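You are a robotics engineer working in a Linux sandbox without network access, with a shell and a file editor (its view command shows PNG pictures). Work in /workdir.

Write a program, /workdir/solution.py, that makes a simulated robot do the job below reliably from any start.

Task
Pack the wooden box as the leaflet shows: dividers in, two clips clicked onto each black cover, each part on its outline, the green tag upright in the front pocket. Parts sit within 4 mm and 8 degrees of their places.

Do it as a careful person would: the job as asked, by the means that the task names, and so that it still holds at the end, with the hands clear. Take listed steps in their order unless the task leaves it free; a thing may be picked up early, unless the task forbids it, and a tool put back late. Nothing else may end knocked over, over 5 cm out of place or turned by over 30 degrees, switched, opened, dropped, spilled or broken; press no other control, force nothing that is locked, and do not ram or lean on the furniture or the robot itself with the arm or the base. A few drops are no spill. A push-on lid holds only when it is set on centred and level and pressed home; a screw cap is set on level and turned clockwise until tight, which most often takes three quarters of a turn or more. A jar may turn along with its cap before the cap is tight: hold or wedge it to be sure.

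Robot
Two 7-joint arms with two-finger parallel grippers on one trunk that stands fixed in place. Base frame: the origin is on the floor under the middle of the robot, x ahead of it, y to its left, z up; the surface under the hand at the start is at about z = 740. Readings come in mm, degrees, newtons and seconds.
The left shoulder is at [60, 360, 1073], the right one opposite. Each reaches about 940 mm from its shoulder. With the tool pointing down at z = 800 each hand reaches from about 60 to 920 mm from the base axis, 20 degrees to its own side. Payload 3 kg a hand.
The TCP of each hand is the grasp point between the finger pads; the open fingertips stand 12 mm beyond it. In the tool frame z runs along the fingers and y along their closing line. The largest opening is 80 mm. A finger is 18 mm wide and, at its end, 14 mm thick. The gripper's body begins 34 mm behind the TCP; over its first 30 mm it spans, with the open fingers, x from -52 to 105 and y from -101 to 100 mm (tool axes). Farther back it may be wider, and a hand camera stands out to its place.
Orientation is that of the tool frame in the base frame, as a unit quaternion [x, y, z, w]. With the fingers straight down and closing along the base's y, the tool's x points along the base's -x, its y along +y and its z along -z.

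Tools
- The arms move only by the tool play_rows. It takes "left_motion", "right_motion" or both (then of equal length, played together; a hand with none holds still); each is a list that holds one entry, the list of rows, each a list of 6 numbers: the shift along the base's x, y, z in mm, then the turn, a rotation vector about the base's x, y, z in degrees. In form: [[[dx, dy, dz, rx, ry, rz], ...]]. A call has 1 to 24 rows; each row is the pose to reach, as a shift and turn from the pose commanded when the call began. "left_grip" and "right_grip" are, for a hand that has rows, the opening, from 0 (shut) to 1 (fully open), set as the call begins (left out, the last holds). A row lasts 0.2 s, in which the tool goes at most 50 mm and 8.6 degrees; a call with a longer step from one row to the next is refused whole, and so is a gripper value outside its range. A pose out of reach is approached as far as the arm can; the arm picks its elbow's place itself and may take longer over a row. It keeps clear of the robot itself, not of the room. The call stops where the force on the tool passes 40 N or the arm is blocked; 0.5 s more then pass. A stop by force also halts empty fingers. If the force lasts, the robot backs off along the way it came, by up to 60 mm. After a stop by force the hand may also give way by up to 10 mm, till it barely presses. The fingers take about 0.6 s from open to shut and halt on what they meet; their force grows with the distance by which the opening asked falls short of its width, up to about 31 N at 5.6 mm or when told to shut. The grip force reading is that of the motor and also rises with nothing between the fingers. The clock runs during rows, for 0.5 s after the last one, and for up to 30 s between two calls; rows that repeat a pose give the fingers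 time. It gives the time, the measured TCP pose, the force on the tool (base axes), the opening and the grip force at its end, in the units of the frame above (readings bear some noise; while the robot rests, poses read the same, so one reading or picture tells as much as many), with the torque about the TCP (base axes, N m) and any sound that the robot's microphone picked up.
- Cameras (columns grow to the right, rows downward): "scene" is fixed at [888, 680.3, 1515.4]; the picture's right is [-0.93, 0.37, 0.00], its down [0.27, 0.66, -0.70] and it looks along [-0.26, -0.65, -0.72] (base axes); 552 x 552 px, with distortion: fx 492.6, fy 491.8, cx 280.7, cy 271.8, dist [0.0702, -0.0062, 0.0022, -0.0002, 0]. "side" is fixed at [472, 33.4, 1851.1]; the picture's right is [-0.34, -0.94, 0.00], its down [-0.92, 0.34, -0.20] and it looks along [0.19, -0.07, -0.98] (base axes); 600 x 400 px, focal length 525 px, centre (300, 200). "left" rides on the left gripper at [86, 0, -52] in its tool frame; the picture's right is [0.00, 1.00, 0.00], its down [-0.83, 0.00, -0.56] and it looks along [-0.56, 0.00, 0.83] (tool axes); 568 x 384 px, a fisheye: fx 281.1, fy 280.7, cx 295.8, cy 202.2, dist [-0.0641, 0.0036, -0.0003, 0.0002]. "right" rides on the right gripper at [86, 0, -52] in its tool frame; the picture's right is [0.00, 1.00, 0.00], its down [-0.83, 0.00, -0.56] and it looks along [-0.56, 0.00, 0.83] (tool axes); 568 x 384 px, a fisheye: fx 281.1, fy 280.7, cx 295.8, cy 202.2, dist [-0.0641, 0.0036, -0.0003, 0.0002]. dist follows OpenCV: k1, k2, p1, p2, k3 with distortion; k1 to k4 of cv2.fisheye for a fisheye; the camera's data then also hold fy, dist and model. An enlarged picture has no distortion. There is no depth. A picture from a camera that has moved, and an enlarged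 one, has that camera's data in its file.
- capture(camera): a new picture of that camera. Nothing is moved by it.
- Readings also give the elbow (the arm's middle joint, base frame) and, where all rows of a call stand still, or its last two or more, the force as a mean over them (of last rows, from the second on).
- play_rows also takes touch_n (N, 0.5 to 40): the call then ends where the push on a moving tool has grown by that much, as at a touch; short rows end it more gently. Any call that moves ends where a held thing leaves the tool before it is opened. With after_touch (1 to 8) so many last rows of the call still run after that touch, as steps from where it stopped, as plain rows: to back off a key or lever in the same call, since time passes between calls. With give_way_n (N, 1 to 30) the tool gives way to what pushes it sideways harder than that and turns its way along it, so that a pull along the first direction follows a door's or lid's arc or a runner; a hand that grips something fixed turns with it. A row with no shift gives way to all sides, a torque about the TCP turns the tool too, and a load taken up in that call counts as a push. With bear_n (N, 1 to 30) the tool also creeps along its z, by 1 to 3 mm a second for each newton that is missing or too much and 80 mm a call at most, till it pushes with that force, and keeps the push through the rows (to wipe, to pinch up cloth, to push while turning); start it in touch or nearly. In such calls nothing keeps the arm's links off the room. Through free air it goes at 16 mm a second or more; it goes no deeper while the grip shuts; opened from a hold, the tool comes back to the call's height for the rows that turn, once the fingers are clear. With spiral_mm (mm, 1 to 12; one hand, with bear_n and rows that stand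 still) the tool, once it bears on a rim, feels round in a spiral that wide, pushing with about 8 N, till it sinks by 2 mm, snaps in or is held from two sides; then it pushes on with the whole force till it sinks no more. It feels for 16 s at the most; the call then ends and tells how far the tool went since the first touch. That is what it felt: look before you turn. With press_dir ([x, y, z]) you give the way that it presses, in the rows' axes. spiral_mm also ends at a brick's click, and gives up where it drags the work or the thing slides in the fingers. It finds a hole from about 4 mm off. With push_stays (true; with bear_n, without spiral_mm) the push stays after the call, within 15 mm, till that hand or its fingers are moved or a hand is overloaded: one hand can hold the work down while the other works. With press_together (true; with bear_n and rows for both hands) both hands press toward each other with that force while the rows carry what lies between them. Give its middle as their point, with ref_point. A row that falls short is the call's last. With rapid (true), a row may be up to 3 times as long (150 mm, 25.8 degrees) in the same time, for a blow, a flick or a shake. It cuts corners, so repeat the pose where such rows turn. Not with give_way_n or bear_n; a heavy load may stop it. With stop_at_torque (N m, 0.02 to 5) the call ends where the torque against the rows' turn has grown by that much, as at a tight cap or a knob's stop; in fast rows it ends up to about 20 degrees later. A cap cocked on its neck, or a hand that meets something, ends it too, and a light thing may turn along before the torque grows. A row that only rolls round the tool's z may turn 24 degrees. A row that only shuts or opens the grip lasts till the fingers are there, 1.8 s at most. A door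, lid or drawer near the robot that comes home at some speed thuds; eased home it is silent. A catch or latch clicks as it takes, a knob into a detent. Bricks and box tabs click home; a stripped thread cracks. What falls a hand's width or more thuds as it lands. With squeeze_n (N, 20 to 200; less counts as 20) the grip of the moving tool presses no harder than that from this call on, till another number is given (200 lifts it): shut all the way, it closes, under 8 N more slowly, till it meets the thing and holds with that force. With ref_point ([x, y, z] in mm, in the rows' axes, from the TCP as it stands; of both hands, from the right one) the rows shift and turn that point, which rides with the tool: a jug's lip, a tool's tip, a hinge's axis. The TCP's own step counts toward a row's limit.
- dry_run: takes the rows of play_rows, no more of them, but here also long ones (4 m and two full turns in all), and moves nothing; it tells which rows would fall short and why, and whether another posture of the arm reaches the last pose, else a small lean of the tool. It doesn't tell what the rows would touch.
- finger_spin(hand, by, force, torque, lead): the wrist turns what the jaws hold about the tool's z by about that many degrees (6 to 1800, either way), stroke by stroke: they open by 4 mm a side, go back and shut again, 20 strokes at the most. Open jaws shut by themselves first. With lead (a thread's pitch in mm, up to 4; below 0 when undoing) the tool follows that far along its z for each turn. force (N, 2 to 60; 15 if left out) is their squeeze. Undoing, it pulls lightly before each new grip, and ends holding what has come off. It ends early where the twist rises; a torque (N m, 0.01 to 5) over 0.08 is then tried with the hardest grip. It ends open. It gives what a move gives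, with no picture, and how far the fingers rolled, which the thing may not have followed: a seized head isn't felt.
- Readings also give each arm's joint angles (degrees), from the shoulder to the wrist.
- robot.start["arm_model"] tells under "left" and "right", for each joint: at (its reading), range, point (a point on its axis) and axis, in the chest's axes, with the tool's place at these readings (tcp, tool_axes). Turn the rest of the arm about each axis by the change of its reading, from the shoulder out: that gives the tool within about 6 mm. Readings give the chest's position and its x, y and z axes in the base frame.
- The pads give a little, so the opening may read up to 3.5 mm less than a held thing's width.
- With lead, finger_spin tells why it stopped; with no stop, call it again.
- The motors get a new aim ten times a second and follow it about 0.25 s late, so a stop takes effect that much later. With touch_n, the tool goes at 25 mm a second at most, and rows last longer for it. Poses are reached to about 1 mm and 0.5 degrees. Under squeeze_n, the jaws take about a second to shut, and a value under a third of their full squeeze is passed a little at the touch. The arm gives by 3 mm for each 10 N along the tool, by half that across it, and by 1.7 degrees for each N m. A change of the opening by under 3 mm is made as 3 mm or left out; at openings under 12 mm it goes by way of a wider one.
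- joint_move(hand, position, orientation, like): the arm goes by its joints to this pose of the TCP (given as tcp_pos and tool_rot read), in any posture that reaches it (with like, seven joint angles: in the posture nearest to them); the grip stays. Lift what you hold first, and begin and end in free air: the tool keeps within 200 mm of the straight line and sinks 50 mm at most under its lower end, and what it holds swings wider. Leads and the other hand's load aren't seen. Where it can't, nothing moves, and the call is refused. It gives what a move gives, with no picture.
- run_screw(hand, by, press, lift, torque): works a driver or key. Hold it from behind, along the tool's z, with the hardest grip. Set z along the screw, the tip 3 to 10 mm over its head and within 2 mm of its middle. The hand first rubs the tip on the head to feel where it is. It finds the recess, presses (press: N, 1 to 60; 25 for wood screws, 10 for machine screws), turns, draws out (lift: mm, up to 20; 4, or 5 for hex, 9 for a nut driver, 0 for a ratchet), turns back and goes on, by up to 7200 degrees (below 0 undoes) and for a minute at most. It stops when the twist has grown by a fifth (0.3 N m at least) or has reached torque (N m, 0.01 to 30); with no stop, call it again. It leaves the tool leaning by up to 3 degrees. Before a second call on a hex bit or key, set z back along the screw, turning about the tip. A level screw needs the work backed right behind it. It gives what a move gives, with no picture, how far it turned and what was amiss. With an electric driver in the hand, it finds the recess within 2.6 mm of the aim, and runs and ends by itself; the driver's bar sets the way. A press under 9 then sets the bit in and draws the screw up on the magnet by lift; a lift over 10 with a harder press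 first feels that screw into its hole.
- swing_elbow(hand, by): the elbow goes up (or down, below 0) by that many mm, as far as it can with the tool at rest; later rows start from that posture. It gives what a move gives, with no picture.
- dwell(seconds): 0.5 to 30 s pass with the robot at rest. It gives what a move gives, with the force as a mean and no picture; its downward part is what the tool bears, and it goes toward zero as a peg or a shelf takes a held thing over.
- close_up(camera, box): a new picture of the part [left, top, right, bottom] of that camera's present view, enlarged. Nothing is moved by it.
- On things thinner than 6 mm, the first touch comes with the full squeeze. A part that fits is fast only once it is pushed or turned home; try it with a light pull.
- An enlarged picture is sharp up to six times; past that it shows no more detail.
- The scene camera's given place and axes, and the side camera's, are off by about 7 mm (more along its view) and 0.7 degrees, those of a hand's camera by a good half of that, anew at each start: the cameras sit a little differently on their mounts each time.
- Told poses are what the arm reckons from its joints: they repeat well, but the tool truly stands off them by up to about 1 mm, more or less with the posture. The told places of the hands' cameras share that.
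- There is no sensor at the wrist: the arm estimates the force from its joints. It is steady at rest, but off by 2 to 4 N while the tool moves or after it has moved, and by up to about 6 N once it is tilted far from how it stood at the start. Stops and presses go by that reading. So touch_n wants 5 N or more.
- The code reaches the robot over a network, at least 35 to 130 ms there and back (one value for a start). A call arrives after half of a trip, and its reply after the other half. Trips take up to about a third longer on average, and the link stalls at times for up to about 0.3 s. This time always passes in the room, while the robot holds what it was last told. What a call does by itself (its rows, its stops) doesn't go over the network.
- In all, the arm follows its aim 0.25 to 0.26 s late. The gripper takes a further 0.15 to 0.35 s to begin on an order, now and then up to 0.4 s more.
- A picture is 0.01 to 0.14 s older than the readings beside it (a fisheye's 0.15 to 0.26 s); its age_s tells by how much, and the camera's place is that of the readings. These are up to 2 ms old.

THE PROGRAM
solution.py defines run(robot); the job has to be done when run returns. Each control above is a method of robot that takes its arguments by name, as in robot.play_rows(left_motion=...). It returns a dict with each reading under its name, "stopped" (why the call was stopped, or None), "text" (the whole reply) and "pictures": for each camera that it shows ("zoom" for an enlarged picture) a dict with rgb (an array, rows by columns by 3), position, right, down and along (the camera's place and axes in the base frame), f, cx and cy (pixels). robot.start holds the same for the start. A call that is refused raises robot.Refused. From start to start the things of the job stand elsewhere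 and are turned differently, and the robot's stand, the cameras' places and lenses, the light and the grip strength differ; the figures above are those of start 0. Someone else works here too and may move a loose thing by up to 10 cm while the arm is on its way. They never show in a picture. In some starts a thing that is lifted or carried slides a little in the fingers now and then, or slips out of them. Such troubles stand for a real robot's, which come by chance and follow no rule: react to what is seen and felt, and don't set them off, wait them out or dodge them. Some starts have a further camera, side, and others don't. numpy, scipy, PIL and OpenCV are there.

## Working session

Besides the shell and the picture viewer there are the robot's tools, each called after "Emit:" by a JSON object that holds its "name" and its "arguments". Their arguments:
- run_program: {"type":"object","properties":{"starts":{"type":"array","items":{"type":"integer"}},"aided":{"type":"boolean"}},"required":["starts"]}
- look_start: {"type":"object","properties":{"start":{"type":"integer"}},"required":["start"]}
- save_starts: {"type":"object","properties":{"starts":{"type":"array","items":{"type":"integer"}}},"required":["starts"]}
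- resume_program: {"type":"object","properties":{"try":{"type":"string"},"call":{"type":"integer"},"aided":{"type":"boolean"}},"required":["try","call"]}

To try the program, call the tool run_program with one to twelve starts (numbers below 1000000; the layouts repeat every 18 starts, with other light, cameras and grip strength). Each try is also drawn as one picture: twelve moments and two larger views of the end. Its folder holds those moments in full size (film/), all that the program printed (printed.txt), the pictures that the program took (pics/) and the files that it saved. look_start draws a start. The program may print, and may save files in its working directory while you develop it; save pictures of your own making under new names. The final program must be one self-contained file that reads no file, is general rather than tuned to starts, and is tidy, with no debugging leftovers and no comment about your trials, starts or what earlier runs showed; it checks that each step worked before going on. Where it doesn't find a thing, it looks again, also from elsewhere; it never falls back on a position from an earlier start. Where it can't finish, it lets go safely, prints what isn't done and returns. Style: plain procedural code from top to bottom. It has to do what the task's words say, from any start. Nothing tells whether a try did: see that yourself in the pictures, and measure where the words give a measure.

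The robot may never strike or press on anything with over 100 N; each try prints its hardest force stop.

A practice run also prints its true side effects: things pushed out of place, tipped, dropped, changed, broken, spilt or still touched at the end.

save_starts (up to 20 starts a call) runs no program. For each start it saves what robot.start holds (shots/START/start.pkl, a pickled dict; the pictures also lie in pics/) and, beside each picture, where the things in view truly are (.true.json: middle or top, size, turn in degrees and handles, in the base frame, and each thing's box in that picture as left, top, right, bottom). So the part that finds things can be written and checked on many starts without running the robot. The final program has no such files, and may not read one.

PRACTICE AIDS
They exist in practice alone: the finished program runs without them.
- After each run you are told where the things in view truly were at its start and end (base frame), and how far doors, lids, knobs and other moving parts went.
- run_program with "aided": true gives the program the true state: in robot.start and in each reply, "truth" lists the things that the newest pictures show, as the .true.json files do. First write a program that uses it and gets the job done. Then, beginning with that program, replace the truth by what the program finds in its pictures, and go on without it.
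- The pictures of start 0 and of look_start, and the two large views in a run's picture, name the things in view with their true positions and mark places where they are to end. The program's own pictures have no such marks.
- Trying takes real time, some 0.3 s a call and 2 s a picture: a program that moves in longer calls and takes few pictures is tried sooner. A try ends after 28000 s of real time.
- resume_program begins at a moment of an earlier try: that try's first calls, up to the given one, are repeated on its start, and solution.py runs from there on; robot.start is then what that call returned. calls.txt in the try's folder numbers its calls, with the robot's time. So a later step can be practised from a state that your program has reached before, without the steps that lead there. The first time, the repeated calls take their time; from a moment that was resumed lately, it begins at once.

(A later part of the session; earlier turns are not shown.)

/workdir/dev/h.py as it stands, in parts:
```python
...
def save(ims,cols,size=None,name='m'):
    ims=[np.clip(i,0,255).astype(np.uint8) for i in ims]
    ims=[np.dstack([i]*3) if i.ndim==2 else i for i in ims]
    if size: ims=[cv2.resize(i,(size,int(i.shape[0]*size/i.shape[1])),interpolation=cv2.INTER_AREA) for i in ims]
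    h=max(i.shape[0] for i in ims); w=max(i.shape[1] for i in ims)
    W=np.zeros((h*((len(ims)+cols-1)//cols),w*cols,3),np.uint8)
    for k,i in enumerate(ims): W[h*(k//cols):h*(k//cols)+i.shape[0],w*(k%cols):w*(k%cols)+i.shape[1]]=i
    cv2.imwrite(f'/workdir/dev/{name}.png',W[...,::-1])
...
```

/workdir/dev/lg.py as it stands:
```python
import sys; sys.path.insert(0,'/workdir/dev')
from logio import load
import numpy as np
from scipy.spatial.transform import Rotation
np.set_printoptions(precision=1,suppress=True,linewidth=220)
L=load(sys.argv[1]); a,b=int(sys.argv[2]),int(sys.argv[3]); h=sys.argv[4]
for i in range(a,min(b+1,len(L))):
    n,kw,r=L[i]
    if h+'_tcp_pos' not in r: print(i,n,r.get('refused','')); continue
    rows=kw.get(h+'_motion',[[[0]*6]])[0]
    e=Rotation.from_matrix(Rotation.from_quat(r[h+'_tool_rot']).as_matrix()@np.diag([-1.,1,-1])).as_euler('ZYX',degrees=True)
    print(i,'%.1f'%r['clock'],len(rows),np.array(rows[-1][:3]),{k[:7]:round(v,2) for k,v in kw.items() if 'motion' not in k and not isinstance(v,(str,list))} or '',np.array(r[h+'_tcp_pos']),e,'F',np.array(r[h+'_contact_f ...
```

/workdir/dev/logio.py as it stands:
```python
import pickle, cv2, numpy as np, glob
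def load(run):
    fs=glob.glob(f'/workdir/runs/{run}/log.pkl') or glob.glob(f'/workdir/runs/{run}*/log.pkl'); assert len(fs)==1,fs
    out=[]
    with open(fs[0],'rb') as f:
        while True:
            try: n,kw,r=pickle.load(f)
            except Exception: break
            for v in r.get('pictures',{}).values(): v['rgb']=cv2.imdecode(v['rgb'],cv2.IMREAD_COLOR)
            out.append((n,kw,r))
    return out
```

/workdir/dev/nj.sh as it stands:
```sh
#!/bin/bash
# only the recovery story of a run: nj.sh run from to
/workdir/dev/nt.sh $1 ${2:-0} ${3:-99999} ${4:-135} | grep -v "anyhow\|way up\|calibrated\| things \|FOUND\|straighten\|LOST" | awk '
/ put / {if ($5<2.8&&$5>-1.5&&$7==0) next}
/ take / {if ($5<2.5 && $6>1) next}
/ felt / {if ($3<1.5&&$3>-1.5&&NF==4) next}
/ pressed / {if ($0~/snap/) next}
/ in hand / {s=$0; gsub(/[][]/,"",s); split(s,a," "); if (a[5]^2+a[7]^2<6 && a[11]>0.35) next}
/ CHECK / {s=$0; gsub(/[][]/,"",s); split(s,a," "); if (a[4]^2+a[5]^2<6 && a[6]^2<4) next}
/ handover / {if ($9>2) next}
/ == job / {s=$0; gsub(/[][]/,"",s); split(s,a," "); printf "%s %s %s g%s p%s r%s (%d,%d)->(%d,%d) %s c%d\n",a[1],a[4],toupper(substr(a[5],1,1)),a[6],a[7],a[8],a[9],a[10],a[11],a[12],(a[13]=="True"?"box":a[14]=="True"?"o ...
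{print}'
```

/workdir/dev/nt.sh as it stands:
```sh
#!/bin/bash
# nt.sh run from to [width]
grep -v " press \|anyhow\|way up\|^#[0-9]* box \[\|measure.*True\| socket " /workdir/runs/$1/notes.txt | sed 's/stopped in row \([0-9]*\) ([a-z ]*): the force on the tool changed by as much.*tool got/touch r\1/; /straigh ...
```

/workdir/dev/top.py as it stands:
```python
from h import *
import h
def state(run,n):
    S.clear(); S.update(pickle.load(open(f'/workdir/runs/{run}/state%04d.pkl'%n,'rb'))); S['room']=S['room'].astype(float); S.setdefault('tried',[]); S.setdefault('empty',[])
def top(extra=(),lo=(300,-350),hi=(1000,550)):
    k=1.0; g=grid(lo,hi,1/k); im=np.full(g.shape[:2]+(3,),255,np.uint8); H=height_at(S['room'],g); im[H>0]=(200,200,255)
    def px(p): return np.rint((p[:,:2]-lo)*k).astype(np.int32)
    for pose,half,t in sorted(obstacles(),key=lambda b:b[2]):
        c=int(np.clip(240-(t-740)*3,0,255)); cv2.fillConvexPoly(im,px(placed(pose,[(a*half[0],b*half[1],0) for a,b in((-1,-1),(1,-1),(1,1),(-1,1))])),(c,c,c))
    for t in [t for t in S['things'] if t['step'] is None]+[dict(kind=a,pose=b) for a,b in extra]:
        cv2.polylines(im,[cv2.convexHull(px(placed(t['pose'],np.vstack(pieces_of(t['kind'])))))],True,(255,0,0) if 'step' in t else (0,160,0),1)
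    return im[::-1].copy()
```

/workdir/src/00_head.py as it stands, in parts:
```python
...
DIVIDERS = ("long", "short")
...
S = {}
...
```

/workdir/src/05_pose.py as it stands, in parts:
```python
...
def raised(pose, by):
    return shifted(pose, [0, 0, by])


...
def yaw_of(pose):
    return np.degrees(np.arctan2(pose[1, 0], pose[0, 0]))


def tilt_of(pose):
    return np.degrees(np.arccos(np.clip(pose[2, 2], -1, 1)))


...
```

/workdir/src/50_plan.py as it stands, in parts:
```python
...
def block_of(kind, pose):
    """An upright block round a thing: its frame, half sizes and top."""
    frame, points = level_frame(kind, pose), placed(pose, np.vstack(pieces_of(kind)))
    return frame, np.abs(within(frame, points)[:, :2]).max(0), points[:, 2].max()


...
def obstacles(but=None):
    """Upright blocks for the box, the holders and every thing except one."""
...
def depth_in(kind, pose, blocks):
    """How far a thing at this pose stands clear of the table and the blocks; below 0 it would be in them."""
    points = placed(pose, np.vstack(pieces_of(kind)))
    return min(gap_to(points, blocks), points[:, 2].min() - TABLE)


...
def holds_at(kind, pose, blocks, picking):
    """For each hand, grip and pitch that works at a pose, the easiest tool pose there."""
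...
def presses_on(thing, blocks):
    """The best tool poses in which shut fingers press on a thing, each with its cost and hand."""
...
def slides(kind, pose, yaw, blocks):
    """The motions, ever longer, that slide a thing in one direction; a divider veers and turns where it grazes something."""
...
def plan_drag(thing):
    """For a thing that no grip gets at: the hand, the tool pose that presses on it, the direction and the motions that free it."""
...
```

Emit:
{"name": "run_program", "arguments": {"starts": [12,13,14,15,16,17,18,19,20,21,22,23], "aided": true}}

```text
start 12: the program ran to its end; ended at 778 s after 295 calls; force stops 0; side effects: none; picture: runs/026_start12/film.png
truly, at the start (base frame, mm): wooden set box middle [642.0, 7.0, 769.0], turned -87.0 degrees; long divider middle [695.0, 230.0, 769.0], turned 0.0 degrees; short divider middle [695.0, 320.0, 769.0], turned 0.0 degrees; short divider middle [695.0, 275.0, 769.0], turned 0.0 degrees; black trim cover middle [521.0, -244.0, 747.0], turned -63.0 degrees; grey pull cup middle [826.0, -275.0, 755.0], turned 13.0 degrees; silver switch bezel middle [878.0, -406.0, 748.0], turned -121.0 degrees; black trim cover middle [665.0, -227.0, 747.0], turned -126.0 degrees; grey pull cup middle [725.0, -328.0, 755.0], turned 100.0 degrees; silver switch bezel middle [580.0, -458.0, 748.0], turned -60.0 degrees; green lot tag middle [785.0, 405.0, 778.0], turned -90.0 degrees; white cover clip middle [422.0, 311.0, 752.0], turned -70.0 degrees; white cover clip middle [480.0, 347.0, 752.0], turned -83.0 degrees; white cover clip middle [687.0, 417.0, 752.0], turned -108.0 degrees; white cover clip middle [600.0, 388.0, 752.0], turned -95.0 degrees
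truly, at the end (base frame, mm): wooden set box middle [642.0, 6.0, 769.0], turned -88.0 degrees; long divider middle [647.0, 7.0, 773.0], turned -87.0 degrees; short divider middle [645.0, 55.0, 773.0], turned 2.0 degrees; short divider middle [650.0, -41.0, 773.0], turned 2.0 degrees; black trim cover middle [521.0, -244.0, 747.0], turned -63.0 degrees; grey pull cup middle [826.0, -275.0, 755.0], turned 13.0 degrees; silver switch bezel middle [878.0, -406.0, 748.0], turned -121.0 degrees; black trim cover middle [665.0, -227.0, 747.0], turned -126.0 degrees; grey pull cup middle [725.0, -328.0, 755.0], turned 100.0 degrees; silver switch bezel middle [580.0, -458.0, 748.0], turned -60.0 degrees; green lot tag middle [785.0, 405.0, 778.0], turned -90.0 degrees; white cover clip middle [422.0, 311.0, 752.0], turned -70.0 degrees; white cover clip middle [480.0, 347.0, 752.0], turned -83.0 degrees; white cover clip middle [687.0, 417.0, 752.0], turned -108.0 degrees; white cover clip middle [600.0, 388.0, 752.0], turned -95.0 degrees; blue stock tote middle [670.0, -600.0, 777.0], turned -90.0 degrees
dividers done

start 13: the program ran to its end; ended at 628 s after 256 calls; force stops 0; side effects: none; picture: runs/026_start13/film.png
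truly, at the start (base frame, mm): wooden set box middle [664.0, -85.0, 769.0], turned -97.0 degrees; long divider middle [695.0, 130.0, 769.0], turned 0.0 degrees; short divider middle [695.0, 220.0, 769.0], turned 0.0 degrees; short divider middle [695.0, 175.0, 769.0], turned 0.0 degrees; black trim cover middle [573.0, -320.0, 747.0], turned -99.0 degrees; grey pull cup middle [677.0, -441.0, 755.0], turned -97.0 degrees; silver switch bezel middle [438.0, -456.0, 748.0], turned -101.0 degrees; black trim cover middle [709.0, -331.0, 747.0], turned -101.0 degrees; grey pull cup middle [818.0, -401.0, 755.0], turned 89.0 degrees; silver switch bezel middle [808.0, -509.0, 748.0], turned 65.0 degrees; green lot tag middle [785.0, 305.0, 778.0], turned -90.0 degrees; white cover clip middle [546.0, 178.0, 752.0], turned -50.0 degrees; white cover clip middle [659.0, 345.0, 752.0], turned 6.0 degrees; white cover clip middle [578.0, 334.0, 752.0], turned -96.0 degrees; white cover clip middle [643.0, 287.0, 752.0], turned -71.0 degrees; blue stock tote middle [670.0, -700.0, 777.0], turned -90.0 degrees
truly, at the end (base frame, mm): wooden set box middle [665.0, -85.0, 769.0], turned -97.0 degrees; long divider middle [669.0, -86.0, 773.0], turned 83.0 degrees; short divider middle [675.0, -38.0, 773.0], turned -7.0 degrees; short divider middle [663.0, -134.0, 773.0], turned -7.0 degrees; black trim cover middle [573.0, -320.0, 747.0], turned -99.0 degrees; grey pull cup middle [677.0, -441.0, 755.0], turned -97.0 degrees; silver switch bezel middle [438.0, -456.0, 748.0], turned -101.0 degrees; black trim cover middle [709.0, -331.0, 747.0], turned -101.0 degrees; grey pull cup middle [818.0, -401.0, 755.0], turned 89.0 degrees; silver switch bezel middle [808.0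, -509.0, 748.0], turned 65.0 degrees; green lot tag middle [785.0, 305.0, 778.0], turned -90.0 degrees; white cover clip middle [546.0, 178.0, 752.0], turned -50.0 degrees; white cover clip middle [659.0, 345.0, 752.0], turned 6.0 degrees; white cover clip middle [578.0, 334.0, 752.0], turned -96.0 degrees; white cover clip middle [643.0, 287.0, 752.0], turned -71.0 degrees; leaflet middle [966.0, -145.0, 873.0], turned -95.0 degrees
dividers done

start 14: the program ran to its end; ended at 538 s after 230 calls; force stops 0; side effects: none; picture: runs/026_start14/film.png
truly, at the start (base frame, mm): wooden set box middle [678.0, 86.0, 769.0], turned -94.0 degrees; long divider middle [695.0, 330.0, 769.0], turned 0.0 degrees; short divider middle [695.0, 420.0, 769.0], turned 0.0 degrees; short divider middle [695.0, 375.0, 769.0], turned 0.0 degrees; black trim cover middle [529.0, -155.0, 747.0], turned -99.0 degrees; grey pull cup middle [473.0, 93.0, 755.0], turned 21.0 degrees; silver switch bezel middle [567.0, -257.0, 748.0], turned -60.0 degrees; black trim cover middle [742.0, -141.0, 747.0], turned -94.0 degrees; grey pull cup middle [897.0, -232.0, 755.0], turned -54.0 degrees; silver switch bezel middle [735.0, -225.0, 748.0], turned -119.0 degrees; green lot tag middle [785.0, 505.0, 778.0], turned -90.0 degrees; white cover clip middle [525.0, 448.0, 752.0], turned -118.0 degrees; white cover clip middle [531.0, 408.0, 752.0], turned -99.0 degrees; white cover clip middle [690.0, 521.0, 752.0], turned -91.0 degrees; white cover clip middle [734.0, 515.0, 752.0], turned -73.0 degrees; blue stock tote middle [670.0, 700.0, 777.0], turned -90.0 degrees
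truly, at the end (base frame, mm): wooden set box middle [678.0, 89.0, 769.0], turned -94.0 degrees; long divider middle [683.0, 88.0, 773.0], turned -94.0 degrees; short divider middle [686.0, 136.0, 773.0], turned -4.0 degrees; short divider middle [679.0, 41.0, 773.0], turned 176.0 degrees; black trim cover middle [529.0, -155.0, 747.0], turned -99.0 degrees; grey pull cup middle [473.0, 93.0, 755.0], turned 21.0 degrees; silver switch bezel middle [567.0, -257.0, 748.0], turned -60.0 degrees; black trim cover middle [742.0, -141.0, 747.0], turned -94.0 degrees; grey pull cup middle [897.0, -232.0, 755.0], turned -54.0 degrees; silver switch bezel middle [735.0, -225.0, 748.0], turned -119.0 degrees; green lot tag middle [785.0, 505.0, 778.0], turned -90.0 degrees; white cover clip middle [525.0, 448.0, 752.0], turned -118.0 degrees; white cover clip middle [531.0, 408.0, 752.0], turned -99.0 degrees; white cover clip middle [690.0, 521.0, 752.0], turned -91.0 degrees; white cover clip middle [734.0, 515.0, 752.0], turned -73.0 degrees; leaflet middle [1000.0, 79.0, 873.0], turned -99.0 degrees
dividers done

start 15: the program ran to its end; ended at 829 s after 324 calls; force stops 0; side effects: none; picture: runs/026_start15/film.png
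truly, at the start (base frame, mm): wooden set box middle [653.0, -61.0, 769.0], turned 6.0 degrees; long divider middle [695.0, 130.0, 769.0], turned 0.0 degrees; short divider middle [695.0, 220.0, 769.0], turned 0.0 degrees; short divider middle [695.0, 175.0, 769.0], turned 0.0 degrees; black trim cover middle [593.0, -312.0, 747.0], turned -88.0 degrees; grey pull cup middle [475.0, -333.0, 755.0], turned -70.0 degrees; silver switch bezel middle [612.0, -469.0, 748.0], turned 177.0 degrees; black trim cover middle [800.0, -284.0, 747.0], turned -101.0 degrees; grey pull cup middle [868.0, -385.0, 755.0], turned 126.0 degrees; silver switch bezel middle [720.0, -475.0, 748.0], turned -94.0 degrees; green lot tag middle [785.0, 305.0, 778.0], turned -90.0 degrees; white cover clip middle [535.0, 237.0, 752.0], turned -126.0 degrees; white cover clip middle [690.0, 331.0, 752.0], turned -80.0 degrees; white cover clip middle [608.0, 324.0, 752.0], turned -67.0 degrees; white cover clip middle [699.0, 291.0, 752.0], turned -86.0 degrees; blue stock tote middle [670.0, 500.0, 777.0], turned -90.0 degrees
truly, at the end (base frame, mm): wooden set box middle [653.0, -62.0, 769.0], turned 6.0 degrees; long divider middle [652.0, -58.0, 773.0], turned -174.0 degrees; short divider middle [700.0, -53.0, 773.0], turned -84.0 degrees; short divider middle [604.0, -63.0, 773.0], turned -84.0 degrees; black trim cover middle [593.0, -312.0, 747.0], turned -88.0 degrees; grey pull cup middle [475.0, -333.0, 755.0], turned -70.0 degrees; silver switch bezel middle [612.0, -469.0, 748.0], turned 177.0 degrees; black trim cover middle [800.0, -284.0, 747.0], turned -101.0 degrees; grey pull cup middle [868.0, -385.0, 755.0], turned 126.0 degrees; silver switch bezel middle [720.0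, -475.0, 748.0], turned -94.0 degrees; green lot tag middle [785.0, 305.0, 778.0], turned -90.0 degrees; white cover clip middle [535.0, 237.0, 752.0], turned -126.0 degrees; white cover clip middle [690.0, 331.0, 752.0], turned -80.0 degrees; white cover clip middle [608.0, 324.0, 752.0], turned -67.0 degrees; white cover clip middle [699.0, 291.0, 752.0], turned -86.0 degrees; leaflet middle [1005.0, -71.0, 873.0], turned -82.0 degrees
dividers done

start 16: the program ran to its end; ended at 851 s after 333 calls; force stops 0; side effects: none; picture: runs/026_start16/film.png
truly, at the start (base frame, mm): wooden set box middle [669.0, -213.0, 769.0], turned -97.0 degrees; long divider middle [695.0, 30.0, 769.0], turned 0.0 degrees; short divider middle [695.0, 120.0, 769.0], turned 0.0 degrees; short divider middle [695.0, 75.0, 769.0], turned 0.0 degrees; black trim cover middle [607.0, -442.0, 747.0], turned -72.0 degrees; grey pull cup middle [821.0, -495.0, 755.0], turned 91.0 degrees; silver switch bezel middle [438.0, -434.0, 748.0], turned 41.0 degrees; black trim cover middle [736.0, -431.0, 747.0], turned -91.0 degrees; grey pull cup middle [581.0, -609.0, 755.0], turned -54.0 degrees; silver switch bezel middle [798.0, -606.0, 748.0], turned -137.0 degrees; green lot tag middle [785.0, 205.0, 778.0], turned -90.0 degrees; white cover clip middle [421.0, 166.0, 752.0], turned -1.0 degrees; white cover clip middle [562.0, 148.0, 752.0], turned 95.0 degrees; white cover clip middle [639.0, 240.0, 752.0], turned -95.0 degrees; white cover clip middle [725.0, 182.0, 752.0], turned -11.0 degrees
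truly, at the end (base frame, mm): wooden set box middle [670.0, -213.0, 769.0], turned -97.0 degrees; long divider middle [675.0, -214.0, 773.0], turned 83.0 degrees; short divider middle [680.0, -166.0, 773.0], turned -7.0 degrees; short divider middle [669.0, -261.0, 773.0], turned -7.0 degrees; black trim cover middle [607.0, -442.0, 747.0], turned -72.0 degrees; grey pull cup middle [821.0, -495.0, 755.0], turned 91.0 degrees; silver switch bezel middle [438.0, -434.0, 748.0], turned 41.0 degrees; black trim cover middle [736.0, -431.0, 747.0], turned -91.0 degrees; grey pull cup middle [581.0, -609.0, 755.0], turned -54.0 degrees; silver switch bezel middle [798.0, -606.0, 748.0], turned -137.0 degrees; green lot tag middle [785.0, 205.0, 778.0], turned -90.0 degrees; white cover clip middle [421.0, 166.0, 752.0], turned -1.0 degrees; white cover clip middle [562.0, 148.0, 752.0], turned 95.0 degrees; white cover clip middle [639.0, 240.0, 752.0], turned -95.0 degrees; white cover clip middle [725.0, 182.0, 752.0], turned -11.0 degrees; leaflet middle [970.0, -240.0, 873.0], turned -86.0 degrees
dividers done

start 17: the program ran to its end; ended at 538 s after 210 calls; force stops 0; side effects: none; picture: runs/026_start17/film.png
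truly, at the start (base frame, mm): wooden set box middle [585.0, -242.0, 769.0], turned -2.0 degrees; long divider middle [695.0, 30.0, 769.0], turned 0.0 degrees; short divider middle [695.0, 120.0, 769.0], turned 0.0 degrees; short divider middle [695.0, 75.0, 769.0], turned 0.0 degrees; black trim cover middle [604.0, -418.0, 747.0], turned -95.0 degrees; grey pull cup middle [473.0, -517.0, 755.0], turned 54.0 degrees; silver switch bezel middle [520.0, -653.0, 748.0], turned -9.0 degrees; black trim cover middle [759.0, -439.0, 747.0], turned -97.0 degrees; grey pull cup middle [647.0, -506.0, 755.0], turned -91.0 degrees; silver switch bezel middle [731.0, -623.0, 748.0], turned -15.0 degrees; green lot tag middle [785.0, 205.0, 778.0], turned -90.0 degrees; white cover clip middle [508.0, 131.0, 752.0], turned -78.0 degrees; white cover clip middle [536.0, 191.0, 752.0], turned 156.0 degrees; white cover clip middle [584.0, 195.0, 752.0], turned -80.0 degrees; white cover clip middle [687.0, 207.0, 752.0], turned -60.0 degrees; blue stock tote middle [670.0, -800.0, 777.0], turned -90.0 degrees
truly, at the end (base frame, mm): wooden set box middle [584.0, -242.0, 769.0], turned -2.0 degrees; long divider middle [585.0, -237.0, 773.0], turned -3.0 degrees; short divider middle [633.0, -240.0, 773.0], turned 88.0 degrees; short divider middle [537.0, -235.0, 773.0], turned 88.0 degrees; black trim cover middle [604.0, -418.0, 747.0], turned -95.0 degrees; grey pull cup middle [473.0, -517.0, 755.0], turned 54.0 degrees; silver switch bezel middle [520.0, -653.0, 748.0], turned -9.0 degrees; black trim cover middle [759.0, -439.0, 747.0], turned -97.0 degrees; grey pull cup middle [647.0, -506.0, 755.0], turned -91.0 degrees; silver switch bezel middle [731.0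, -623.0, 748.0], turned -15.0 degrees; green lot tag middle [785.0, 205.0, 778.0], turned -90.0 degrees; white cover clip middle [508.0, 131.0, 752.0], turned -78.0 degrees; white cover clip middle [536.0, 191.0, 752.0], turned 156.0 degrees; white cover clip middle [584.0, 195.0, 752.0], turned -80.0 degrees; white cover clip middle [687.0, 207.0, 752.0], turned -60.0 degrees; leaflet middle [959.0, -291.0, 873.0], turned -97.0 degrees
dividers done

start 18: the program ran to its end; ended at 528 s after 222 calls; force stops 0; side effects: none; picture: runs/026_start18/film.png
truly, at the start (base frame, mm): wooden set box middle [710.0, -9.0, 769.0], turned -93.0 degrees; long divider middle [695.0, 230.0, 769.0], turned 0.0 degrees; short divider middle [695.0, 320.0, 769.0], turned 0.0 degrees; short divider middle [695.0, 275.0, 769.0], turned 0.0 degrees; black trim cover middle [482.0, -122.0, 747.0], turned -90.0 degrees; grey pull cup middle [470.0, -296.0, 755.0], turned -59.0 degrees; silver switch bezel middle [611.0, -426.0, 748.0], turned -13.0 degrees; black trim cover middle [715.0, -237.0, 747.0], turned -71.0 degrees; grey pull cup middle [871.0, -305.0, 755.0], turned 40.0 degrees; silver switch bezel middle [737.0, -361.0, 748.0], turned 96.0 degrees; green lot tag middle [785.0, 405.0, 778.0], turned -90.0 degrees; white cover clip middle [473.0, 286.0, 752.0], turned -77.0 degrees; white cover clip middle [645.0, 444.0, 752.0], turned -63.0 degrees; white cover clip middle [665.0, 386.0, 752.0], turned -92.0 degrees; white cover clip middle [727.0, 401.0, 752.0], turned 171.0 degrees; blue stock tote middle [670.0, -600.0, 777.0], turned -90.0 degrees
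truly, at the end (base frame, mm): wooden set box middle [710.0, -9.0, 769.0], turned -93.0 degrees; long divider middle [715.0, -9.0, 773.0], turned 87.0 degrees; short divider middle [717.0, 38.0, 773.0], turned -3.0 degrees; short divider middle [713.0, -57.0, 773.0], turned -3.0 degrees; black trim cover middle [482.0, -122.0, 747.0], turned -90.0 degrees; grey pull cup middle [470.0, -296.0, 755.0], turned -59.0 degrees; silver switch bezel middle [611.0, -426.0, 748.0], turned -13.0 degrees; black trim cover middle [715.0, -237.0, 747.0], turned -71.0 degrees; grey pull cup middle [871.0, -305.0, 755.0], turned 40.0 degrees; silver switch bezel middle [737.0, -361.0, 748.0], turned 96.0 degrees; green lot tag middle [785.0, 405.0, 778.0], turned -90.0 degrees; white cover clip middle [473.0, 286.0, 752.0], turned -77.0 degrees; white cover clip middle [645.0, 444.0, 752.0], turned -63.0 degrees; white cover clip middle [665.0, 386.0, 752.0], turned -92.0 degrees; white cover clip middle [727.0, 401.0, 752.0], turned 171.0 degrees; leaflet middle [1015.0, -23.0, 873.0], turned -93.0 degrees
dividers done

start 19: the program ran to its end; ended at 1308 s after 458 calls; force stops 1, the hardest at 40 N; side effects: none; picture: runs/026_start19/film.png
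truly, at the start (base frame, mm): wooden set box middle [612.0, 18.0, 769.0], turned -28.0 degrees; long divider middle [695.0, 230.0, 769.0], turned 0.0 degrees; short divider middle [695.0, 320.0, 769.0], turned 0.0 degrees; short divider middle [695.0, 275.0, 769.0], turned 0.0 degrees; black trim cover middle [586.0, -234.0, 747.0], turned -96.0 degrees; grey pull cup middle [615.0, -317.0, 755.0], turned -91.0 degrees; silver switch bezel middle [647.0, -421.0, 748.0], turned -175.0 degrees; black trim cover middle [754.0, -252.0, 747.0], turned -95.0 degrees; grey pull cup middle [488.0, -337.0, 755.0], turned 47.0 degrees; silver switch bezel middle [805.0, -327.0, 748.0], turned -92.0 degrees; green lot tag middle [785.0, 405.0, 778.0], turned -90.0 degrees; white cover clip middle [461.0, 294.0, 752.0], turned -88.0 degrees; white cover clip middle [536.0, 381.0, 752.0], turned -85.0 degrees; white cover clip middle [666.0, 391.0, 752.0], turned -49.0 degrees; white cover clip middle [706.0, 435.0, 752.0], turned -90.0 degrees; leaflet middle [935.0, -28.0, 873.0], turned -89.0 degrees
truly, at the end (base frame, mm): wooden set box middle [608.0, 14.0, 769.0], turned -27.0 degrees; long divider middle [610.0, 18.0, 773.0], turned -27.0 degrees; short divider middle [653.0, -4.0, 773.0], turned 63.0 degrees; short divider middle [568.0, 41.0, 773.0], turned -117.0 degrees; black trim cover middle [586.0, -234.0, 747.0], turned -96.0 degrees; grey pull cup middle [615.0, -317.0, 755.0], turned -91.0 degrees; silver switch bezel middle [647.0, -421.0, 748.0], turned -175.0 degrees; black trim cover middle [754.0, -252.0, 747.0], turned -95.0 degrees; grey pull cup middle [488.0, -337.0, 755.0], turned 47.0 degrees; silver switch bezel middle [805.0, -327.0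, 748.0], turned -92.0 degrees; green lot tag middle [785.0, 405.0, 778.0], turned -90.0 degrees; white cover clip middle [461.0, 294.0, 752.0], turned -88.0 degrees; white cover clip middle [536.0, 381.0, 752.0], turned -85.0 degrees; white cover clip middle [666.0, 391.0, 752.0], turned -49.0 degrees; white cover clip middle [706.0, 435.0, 752.0], turned -90.0 degrees; leaflet middle [935.0, -28.0, 873.0], turned -89.0 degrees
dividers done

start 20: the program ran to its end; ended at 449 s after 184 calls; force stops 0; side effects: none; picture: runs/026_start20/film.png
truly, at the start (base frame, mm): wooden set box middle [657.0, 57.0, 769.0], turned 176.0 degrees; long divider middle [695.0, 230.0, 769.0], turned 0.0 degrees; short divider middle [695.0, 320.0, 769.0], turned 0.0 degrees; short divider middle [695.0, 275.0, 769.0], turned 0.0 degrees; black trim cover middle [572.0, -237.0, 747.0], turned -72.0 degrees; grey pull cup middle [606.0, -356.0, 755.0], turned -109.0 degrees; silver switch bezel middle [404.0, -42.0, 748.0], turned 8.0 degrees; black trim cover middle [713.0, -159.0, 747.0], turned -59.0 degrees; grey pull cup middle [648.0, -456.0, 755.0], turned 102.0 degrees; silver switch bezel middle [890.0, -404.0, 748.0], turned -147.0 degrees; green lot tag middle [785.0, 405.0, 778.0], turned -90.0 degrees; white cover clip middle [467.0, 342.0, 752.0], turned 176.0 degrees; white cover clip middle [561.0, 395.0, 752.0], turned -10.0 degrees; white cover clip middle [603.0, 416.0, 752.0], turned -77.0 degrees; white cover clip middle [671.0, 422.0, 752.0], turned -172.0 degrees; blue stock tote middle [670.0, 600.0, 777.0], turned -90.0 degrees
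truly, at the end (base frame, mm): wooden set box middle [656.0, 57.0, 769.0], turned 176.0 degrees; long divider middle [656.0, 53.0, 773.0], turned -5.0 degrees; short divider middle [607.0, 57.0, 773.0], turned -94.0 degrees; short divider middle [703.0, 48.0, 773.0], turned -94.0 degrees; black trim cover middle [572.0, -237.0, 747.0], turned -72.0 degrees; grey pull cup middle [606.0, -356.0, 755.0], turned -109.0 degrees; silver switch bezel middle [404.0, -42.0, 748.0], turned 8.0 degrees; black trim cover middle [713.0, -159.0, 747.0], turned -59.0 degrees; grey pull cup middle [648.0, -456.0, 755.0], turned 102.0 degrees; silver switch bezel middle [890.0, -404.0, 748.0], turned -147.0 degrees; green lot tag middle [785.0, 405.0, 778.0], turned -90.0 degrees; white cover clip middle [467.0, 342.0, 752.0], turned 176.0 degrees; white cover clip middle [561.0, 395.0, 752.0], turned -10.0 degrees; white cover clip middle [603.0, 416.0, 752.0], turned -77.0 degrees; white cover clip middle [671.0, 422.0, 752.0], turned -172.0 degrees; blue stock tote middle [670.0, -600.0, 777.0], turned -90.0 degrees
dividers done

start 21: the program ran to its end; ended at 722 s after 291 calls; force stops 0; side effects: none; picture: runs/026_start21/film.png
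truly, at the start (base frame, mm): wooden set box middle [734.0, -43.0, 769.0], turned 87.0 degrees; long divider middle [745.0, 180.0, 769.0], turned 0.0 degrees; short divider middle [745.0, 270.0, 769.0], turned 0.0 degrees; short divider middle [745.0, 225.0, 769.0], turned 0.0 degrees; black trim cover middle [581.0, -285.0, 747.0], turned -60.0 degrees; grey pull cup middle [932.0, -338.0, 755.0], turned 0.0 degrees; silver switch bezel middle [557.0, -480.0, 748.0], turned 48.0 degrees; black trim cover middle [712.0, -265.0, 747.0], turned -89.0 degrees; grey pull cup middle [722.0, -358.0, 755.0], turned -103.0 degrees; silver switch bezel middle [791.0, -447.0, 748.0], turned -90.0 degrees; green lot tag middle [835.0, 355.0, 778.0], turned -90.0 degrees; white cover clip middle [700.0, 398.0, 752.0], turned -107.0 degrees; white cover clip middle [549.0, 363.0, 752.0], turned -78.0 degrees; white cover clip middle [659.0, 363.0, 752.0], turned -94.0 degrees; white cover clip middle [745.0, 334.0, 752.0], turned -108.0 degrees; blue stock tote middle [720.0, 550.0, 777.0], turned -90.0 degrees
truly, at the end (base frame, mm): wooden set box middle [734.0, -43.0, 769.0], turned 87.0 degrees; long divider middle [730.0, -43.0, 773.0], turned -93.0 degrees; short divider middle [726.0, -91.0, 773.0], turned -3.0 degrees; short divider middle [732.0, 6.0, 773.0], turned -4.0 degrees; black trim cover middle [581.0, -285.0, 747.0], turned -60.0 degrees; grey pull cup middle [932.0, -338.0, 755.0], turned 0.0 degrees; silver switch bezel middle [557.0, -480.0, 748.0], turned 48.0 degrees; black trim cover middle [712.0, -265.0, 747.0], turned -89.0 degrees; grey pull cup middle [722.0, -358.0, 755.0], turned -103.0 degrees; silver switch bezel middle [791.0, -447.0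, 748.0], turned -90.0 degrees; green lot tag middle [835.0, 355.0, 778.0], turned -90.0 degrees; white cover clip middle [700.0, 398.0, 752.0], turned -107.0 degrees; white cover clip middle [549.0, 363.0, 752.0], turned -78.0 degrees; white cover clip middle [659.0, 363.0, 752.0], turned -94.0 degrees; white cover clip middle [745.0, 334.0, 752.0], turned -108.0 degrees; leaflet middle [1044.0, -50.0, 873.0], turned -96.0 degrees
dividers done

start 22: the program ran to its end; ended at 765 s after 305 calls; force stops 0; side effects: none; picture: runs/026_start22/film.png
truly, at the start (base frame, mm): wooden set box middle [636.0, 103.0, 769.0], turned -13.0 degrees; long divider middle [695.0, 330.0, 769.0], turned 0.0 degrees; short divider middle [695.0, 420.0, 769.0], turned 0.0 degrees; short divider middle [695.0, 375.0, 769.0], turned 0.0 degrees; black trim cover middle [567.0, -125.0, 747.0], turned -83.0 degrees; grey pull cup middle [473.0, -277.0, 755.0], turned 63.0 degrees; silver switch bezel middle [640.0, -251.0, 748.0], turned 25.0 degrees; black trim cover middle [737.0, -115.0, 747.0], turned -80.0 degrees; grey pull cup middle [415.0, -124.0, 755.0], turned -38.0 degrees; silver switch bezel middle [865.0, -220.0, 748.0], turned 157.0 degrees; green lot tag middle [785.0, 505.0, 778.0], turned -90.0 degrees; white cover clip middle [532.0, 383.0, 752.0], turned 15.0 degrees; white cover clip middle [548.0, 432.0, 752.0], turned -79.0 degrees; white cover clip middle [625.0, 552.0, 752.0], turned 164.0 degrees; white cover clip middle [718.0, 508.0, 752.0], turned -25.0 degrees
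truly, at the end (base frame, mm): wooden set box middle [637.0, 103.0, 769.0], turned -13.0 degrees; long divider middle [638.0, 108.0, 773.0], turned 167.0 degrees; short divider middle [685.0, 97.0, 773.0], turned -103.0 degrees; short divider middle [592.0, 119.0, 773.0], turned -103.0 degrees; black trim cover middle [567.0, -125.0, 747.0], turned -83.0 degrees; grey pull cup middle [473.0, -277.0, 755.0], turned 63.0 degrees; silver switch bezel middle [640.0, -251.0, 748.0], turned 25.0 degrees; black trim cover middle [737.0, -115.0, 747.0], turned -80.0 degrees; grey pull cup middle [415.0, -124.0, 755.0], turned -38.0 degrees; silver switch bezel middle [865.0, -220.0, 748.0], turned 157.0 degrees; green lot tag middle [785.0, 505.0, 778.0], turned -90.0 degrees; white cover clip middle [532.0, 383.0, 752.0], turned 15.0 degrees; white cover clip middle [548.0, 432.0, 752.0], turned -79.0 degrees; white cover clip middle [625.0, 552.0, 752.0], turned 164.0 degrees; white cover clip middle [718.0, 508.0, 752.0], turned -25.0 degrees; leaflet middle [984.0, 191.0, 873.0], turned -98.0 degrees
dividers done

start 23: the program ran to its end; ended at 723 s after 293 calls; force stops 0; side effects: none; picture: runs/026_start23/film.png
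truly, at the start (base frame, mm): wooden set box middle [669.0, 89.0, 769.0], turned -96.0 degrees; long divider middle [695.0, 330.0, 769.0], turned 0.0 degrees; short divider middle [695.0, 420.0, 769.0], turned 0.0 degrees; short divider middle [695.0, 375.0, 769.0], turned 0.0 degrees; black trim cover middle [556.0, -161.0, 747.0], turned -114.0 degrees; grey pull cup middle [504.0, -273.0, 755.0], turned 22.0 degrees; silver switch bezel middle [435.0, -133.0, 748.0], turned -62.0 degrees; black trim cover middle [797.0, -133.0, 747.0], turned 97.0 degrees; grey pull cup middle [795.0, -220.0, 755.0], turned -95.0 degrees; silver switch bezel middle [688.0, -358.0, 748.0], turned 124.0 degrees; green lot tag middle [785.0, 505.0, 778.0], turned -90.0 degrees; white cover clip middle [533.0, 503.0, 752.0], turned -90.0 degrees; white cover clip middle [515.0, 429.0, 752.0], turned -124.0 degrees; white cover clip middle [601.0, 503.0, 752.0], turned -82.0 degrees; white cover clip middle [620.0, 550.0, 752.0], turned 127.0 degrees; blue stock tote middle [670.0, -500.0, 777.0], turned -90.0 degrees
truly, at the end (base frame, mm): wooden set box middle [670.0, 89.0, 769.0], turned -96.0 degrees; long divider middle [674.0, 88.0, 773.0], turned 84.0 degrees; short divider middle [669.0, 40.0, 773.0], turned 174.0 degrees; short divider middle [679.0, 136.0, 773.0], turned -6.0 degrees; black trim cover middle [556.0, -161.0, 747.0], turned -114.0 degrees; grey pull cup middle [504.0, -273.0, 755.0], turned 22.0 degrees; silver switch bezel middle [435.0, -133.0, 748.0], turned -62.0 degrees; black trim cover middle [797.0, -133.0, 747.0], turned 97.0 degrees; grey pull cup middle [795.0, -220.0, 755.0], turned -95.0 degrees; silver switch bezel middle [688.0,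 -358.0, 748.0], turned 124.0 degrees; green lot tag middle [785.0, 505.0, 778.0], turned -90.0 degrees; white cover clip middle [533.0, 503.0, 752.0], turned -90.0 degrees; white cover clip middle [515.0, 429.0, 752.0], turned -124.0 degrees; white cover clip middle [601.0, 503.0, 752.0], turned -82.0 degrees; white cover clip middle [620.0, 550.0, 752.0], turned 127.0 degrees; leaflet middle [992.0, 227.0, 873.0], turned -82.0 degrees
dividers done
```

```bash
cd /workdir && cp -r src old/src_026 && sh dev/nj.sh 026_start19 40 460 150; for s in 15 16; do echo; sh dev/nj.sh 026_start$s 40 460 150; done
```

```text
#46 things
#46 long L g0 p0 r0 (693,230)->(613,22) box c6
#55 INJECT long 0 11
#74   truth True long [695.0 230.0 769.0] err [-0.9 0.2 -0.0] tilt 0 0.00 box [-27.7 221.2 19.0]
#74 long L g0 p0 r0 (694,230)->(613,22) box c6
#101 short L g0 p0 r0 (693,319)->(571,45) box c6
#111 INJECT short 9 21
#130   truth True short [627.0 177.0 749.0] err [-1.0 -0.7 2.0] tilt 107 111.85 box [-61.8 141.4 1.0]
#130 short L g0 p0 r0 (693,274)->(571,45) box c4
#158 == drag short left [-103.3 -0.0 0.0] [542.6 232.7 774.7] [261.5 -24.5 22.5]
#164 felt -16.52 22.72 2.00
#183   truth True short [650.0 164.0 745.0] err [-0.8 -0.6 1.9] tilt 98 100.96 box [-35.5 142.4 -3.1]
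#183 == drag short left [-117.9 15.0 0.0] [566.8 221.6 767.3] [214.6 -25.0 22.5]
#191 felt -5.98 13.36 1.70
#211   truth True short [669.0 153.0 745.0] err [-0.6 -0.6 1.3] tilt 98 100.61 box [-13.4 141.9 -3.7]
#238 things
#249   truth True short [669.0 153.0 745.0] err [-0.3 -0.5 1.3] tilt 98 100.68 box [-13.3 142.3 -3.7]
#276 things
#287   truth True short [669.0 153.0 745.0] err [-0.6 -0.5 1.7] tilt 98 102.32 box [-13.5 142.2 -3.3]
#287 == drag short left [-118.2 -0.0 0.0] [673.6 162.1 765.7] [-239.6 100.8 11.0]
#297 felt -5.50 13.70 1.80
#319   truth True short [477.0 237.0 742.0] err [-1.1 -0.1 0.0] tilt 90 90.00 box [-218.9 134.7 -8.0]
#319 short L g8 p0 r0 (483,258)->(383,177) aside c123
#359   truth True short [361.0 177.0 742.0] err [-0.6 0.3 0.0] tilt 90 90.00 box [-294.0 28.6 -8.0]
#359 short R g7 p0 r0 (383,177)->(694,230) over c69
#371 stop right stopped in row 1 (right hand): the force on the tool passed its limit at 40 N (the readings are from after the stop); the commanded po
#392   truth True short [360.0 177.0 742.0] err [-0.5 0.5 0.0] tilt 90 90.00 box [-297.2 28.8 -8.0]
#392 short R g7 p0 r0 (382,177)->(694,230) over c69
#416 swing 0.00 0.81 0.81
#432 short L g1 p0 r0 (694,230)->(654,-5) box c13

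#47 things
#47 long L g0 p0 r0 (694,128)->(652,-57) box c7
#56 INJECT long 0 29
#95   truth True long [695.0 130.0 769.0] err [0.3 -0.1 -0.0] tilt 0 0.00 box [62.3 182.0 19.0]
#95 long L g0 p0 r0 (695,129)->(652,-57) box c7
#105 stop left stopped in row 22 (left hand): the held thing left the tool; the commanded pose is now the measured one [665.3 -2.1 856.2] for [659.8 -
#124   truth True long [686.0 -5.0 785.0] err [-0.5 -0.1 0.8] tilt 97 102.25 box [38.8 48.5 35.8]
#124 long L g9 p0 r0 (704,7)->(695,129) over c86
#150 swing 0.00 0.60 0.60
#165 long R g0 p8 r0 (695,129)->(651,-57) box c17
#193 short L g0 p0 r0 (695,219)->(604,-62) box c6
#205 INJECT short 12 17
#226   truth True short [611.0 -18.0 799.0] err [-0.0 0.6 -0.4] tilt 90 90.00 box [-36.0 44.3 48.6]
#226 short R g15 p0 r0 (631,-6)->(694,129) over c82
#253 swing -0.50 0.92 0.62
#269 short L g0 p0 r0 (694,174)->(603,-62) box c7
#295 short R g0 p0 r0 (694,129)->(699,-52) box c8

#46 things
#46 long R g0 p0 r0 (696,30)->(674,-212) box c7
#59 INJECT long 4 16
#77   truth True long [684.0 -22.0 742.0] err [0.3 -0.1 0.0] tilt 90 90.00 box [-191.7 -14.4 -8.0]
#77 == drag long right [82.4 -0.0 0.0] [729.6 -16.1 756.0] [-111.0 11.9 1.0]
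#85 felt 1.00 4.00 0.20
#104   truth True long [571.0 -12.0 742.0] err [1.1 0.4 0.0] tilt 90 90.00 box [-187.5 -127.2 -8.0]
#104 long L g9 p0 r0 (574,11)->(695,30) over c70
#130 swing 0.00 0.91 0.91
#146 long R g0 p0 r0 (695,30)->(673,-214) box c7
#172 short R g0 p0 r0 (696,76)->(681,-166) box c7
#182 INJECT short 9 11
#188 felt 6.50 1.30
#205   truth True short [677.0 -178.0 800.0] err [1.0 0.4 0.2] tilt 90 90.00 box [-36.9 -0.9 50.2]
#205 short L g6 p0 r0 (681,-154)->(696,31) over c69
#232 swing -0.50 0.70 0.62
#246 put short right 13.10 0.90 0
#279   truth True short [696.0 31.0 777.0] err [1.4 0.9 -1.3] tilt 5 5.15 box [-245.9 -8.7 25.7]
#279 short R g0 p0 r0 (695,120)->(681,-165) box c7
#307 short R g1 p0 r0 (695,31)->(667,-261) box c17
```

```bash
cd /workdir && python dev/lg.py 026_start19 359 376 right; python dev/lg.py 026_start19 392 408 right; cat > dev/t22.py <<'E'
from top import *
run=sys.argv[1]; ims=[]
for n in map(int,sys.argv[2:]):
    state(run,n); t=[t for t in S['things'] if t['kind'] in DIVIDERS and t['step'] is None and tilt_of(t['pose'])>10][0]
    blocks=obstacles(but=t); t0=time.time()
    P=presses_on(t,blocks); print(n,'holds',len(holds_at(t['kind'],t['pose'],blocks,True)),'presses',len(P),'depth',depth_in(t['kind'],raised(t['pose'],2),blocks))
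    own=block_of(t['kind'],t['pose'])
    print([len(list(slides(t['kind'],t['pose'],yaw,blocks))) for yaw in np.r_[yaw_of(own[0]) + np.arange(0, 360, 90), yaw_of(S["box"]) + np.arange(0, 360, 22.5)]])
    d=plan_drag(t); print(d and (d[0],d[2],len(d[3])),time.time()-t0)
    ims.append(top([(t['kind'],m@t['pose']) for m in (d[3][-1:] if d else [])],lo=(300,-200),hi=(950,500)))
save(ims,2)
E
cd dev; python t22.py 026_start19 211 287
```

```text
359 close_up 
360 1063.6 1 [0 0 0]  [ 430.2 -540.2 1040.3] [ 0.3  9.8 -0.2] F [-0.2 -0.8 -1.6] w 80.1  
361 1064.6 2 [0. 0. 0.] {'right_g': 1.0} [ 430.1 -540.3 1040.3] [ 0.3  9.8 -0.2] F [-0.4 -0.7 -1.7] w 80.1  
362 1070.4 24 [-69.7 769.3   0. ]  [ 360.7  229.8 1040.4] [90.5 -0.2 -0.2] F [ 1.1 -1.1 -2.5] w 80.1  
363 1073.8 14 [   0.    -0.  -226.5]  [360.1 229.4 814. ] [90.4 -0.2 -0.2] F [ 0.7 -0.5 -0.2] w 80.1  
364 1075.0 2 [0. 0. 0.] {'right_g': 0.72} [360.1 229.4 814. ] [90.4 -0.2 -0.2] F [ 0.7 -0.2 -0.4] w 58.1  
365 1076.2 3 [  0.    0.  -29.5]  [360.5 229.4 783.8] [90.5 -0.2 -0.2] F [-0.9  0.7  1.4] w 58.1  
366 1077.5 3 [  0.   0. -20.]  [360.4 229.  764.6] [90.4 -0.2 -0.2] F [-1.2 -2.3  0.5] w 58.1  
367 1078.5 2 [-0.1  0.3 -0.6]  [360.3 229.3 763.3] [90.4 -0.2 -0.2] F [-0.7 -1.6  0.2] w 58.1  
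368 1079.5 2 [-0.  -0.   0.7]  [360.3 229.4 764.3] [89.8  0.2  0.4] F [-1.7 -1.2 -1.4] w 58.1  
369 1080.5 2 [-0.  -0.1 -0.3]  [360.1 229.4 764.3] [89.9 -0.2 -0.2] F [-0.5 -0.9 -1.7] w 58.1  
370 1082.7 8 [  0.2  -0.1 -12.8] {'touch_n': 8} [360.2 229.4 752.4] [90.2  0.   0. ] F [-0.3  0.   3. ] w 57.7  
371 1083.6 2 [0. 0. 0.] {'right_g': 0.0} [360.1 229.2 752.7] [90.2  0.  -0.3] F [ 0.3 -1.3 -0.8] w 53.9  stopped in row 1 (right hand):
372 1084.6 2 [0. 0. 0.] {'right_g': 0.72} [360.2 229.2 752.7] [90.2  0.  -0.3] F [ 0.4 -1.5 -1.1] w 58.1  
373 1086.6 7 [ 0.  0. 60.]  [360.  228.9 812.9] [90.2  0.  -0.3] F [ 0.1  0.5 -2.1] w 58.1  
374 1088.0 2 [0. 0. 0.] {'right_g': 1.0} [360.  228.9 812.9] [90.2  0.  -0.3] F [-0.1  0.6 -2.1] w 80.1  
375 1092.1 17 [-90.1 -70.1 177.3]  [270.  159.4 989.9] [60.8 15.1  0.1] F [-0.2 -0.6 -1.8] w 80.1  
376 capture 
392 close_up 
393 1172.0 1 [0 0 0]  [ 430.4 -538.5 1039.9] [ 0.3 10.1  0.3] F [ 0.5 -0.1 -1.1] w 80.1  
394 1173.7 2 [0. 0. 0.] {'right_g': 1.0} [ 430.2 -539.9 1040. ] [ 0.3 10.1  0.3] F [ 0.5 -0.2 -0.9] w 80.1  
395 1179.3 24 [-70.9 769.5   0. ]  [ 359.1  230.  1040.1] [90.6 -0.   0.5] F [-1.  -2.   0.5] w 80.1  
396 1182.7 14 [   0.     0.  -226.5]  [359.2 229.7 813.6] [90.5 -0.1  0.4] F [-1.5 -0.6  0.9] w 80.1  
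397 1184.1 2 [0. 0. 0.] {'right_g': 0.72} [359.2 229.7 813.7] [90.5 -0.1  0.4] F [-1.3 -0.6  0.7] w 58.1  
398 1185.4 3 [  0.    0.  -29.5]  [359.7 229.6 783.9] [90.5 -0.1  0.4] F [-1.8 -0.3  0.2] w 58.1  
399 1186.6 3 [  0.   0. -20.]  [359.  229.5 763.8] [90.5 -0.1  0.4] F [0.4 0.2 1.4] w 58.1  
400 1187.6 2 [0.1 0.  0.2]  [359.1 229.4 763.9] [90.5 -0.1 -0.1] F [0.2 0.  1.7] w 58.1  
401 1189.8 8 [  0.    0.1 -12.4] {'touch_n': 8} [359.5 229.9 752.5] [90.5 -0.1 -0.1] F [-2.  -1.5  1.8] w 58.1  
402 1191.7 2 [0. 0. 0.] {'right_g': 0.0} [359.7 230.1 752.5] [90.4 -0.1 -0.1] F [-1.7 -1.2  2.3] w 44.8  
403 1193.5 6 [ 0.  0. 25.]  [359.1 229.8 776.5] [90.3  0.3  0. ] F [-1.3  0.3 -2.6] w 44.8  
404 1199.1 24 [ 182.7 -416.3  173.2]  [ 541.8 -186.1  949.8] [ 8.4  0.1 -0.1] F [-2.1  0.2 -0.7] w 44.8  
405 1200.3 3 [ 19.  -43.3   0. ]  [ 561.5 -230.1  950.3] [0.  0.  0.3] F [-0.6  0.1 -1.9] w 44.8  
406 1203.5 13 [  0.  218.5  -3.4]  [560.5 -10.8 946.5] [-0.2 -0.2 45. ] F [ 1.5 -2.   2.3] w 44.8  
407 1204.5 2 [ 0.5 -0.7  0.1]  [561.7 -12.2 946.7] [ 0.2  0.3 45.1] F [ 1.5 -0.4  2.7] w 44.8  
408 1205.5 2 [-0.7  0.7 -0.1]  [561.2 -11.8 946.5] [-0.  -0.1 45. ] F [0.8 0.  3.2] w 44.8  
211 holds 0 presses 112 depth -0.3139062301730746
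[24, 0, 11, 0, 24, 24, 24, 1, 0, 0, 2, 10, 11, 10, 0, 0, 0, 0, 0, 24]
None 21.49479079246521
287 holds 0 presses 112 depth -0.007072073010803592
[24, 0, 24, 0, 24, 24, 24, 1, 0, 0, 1, 10, 11, 24, 0, 0, 0, 0, 0, 24]
('left', 13, 22) 25.161524772644043
```

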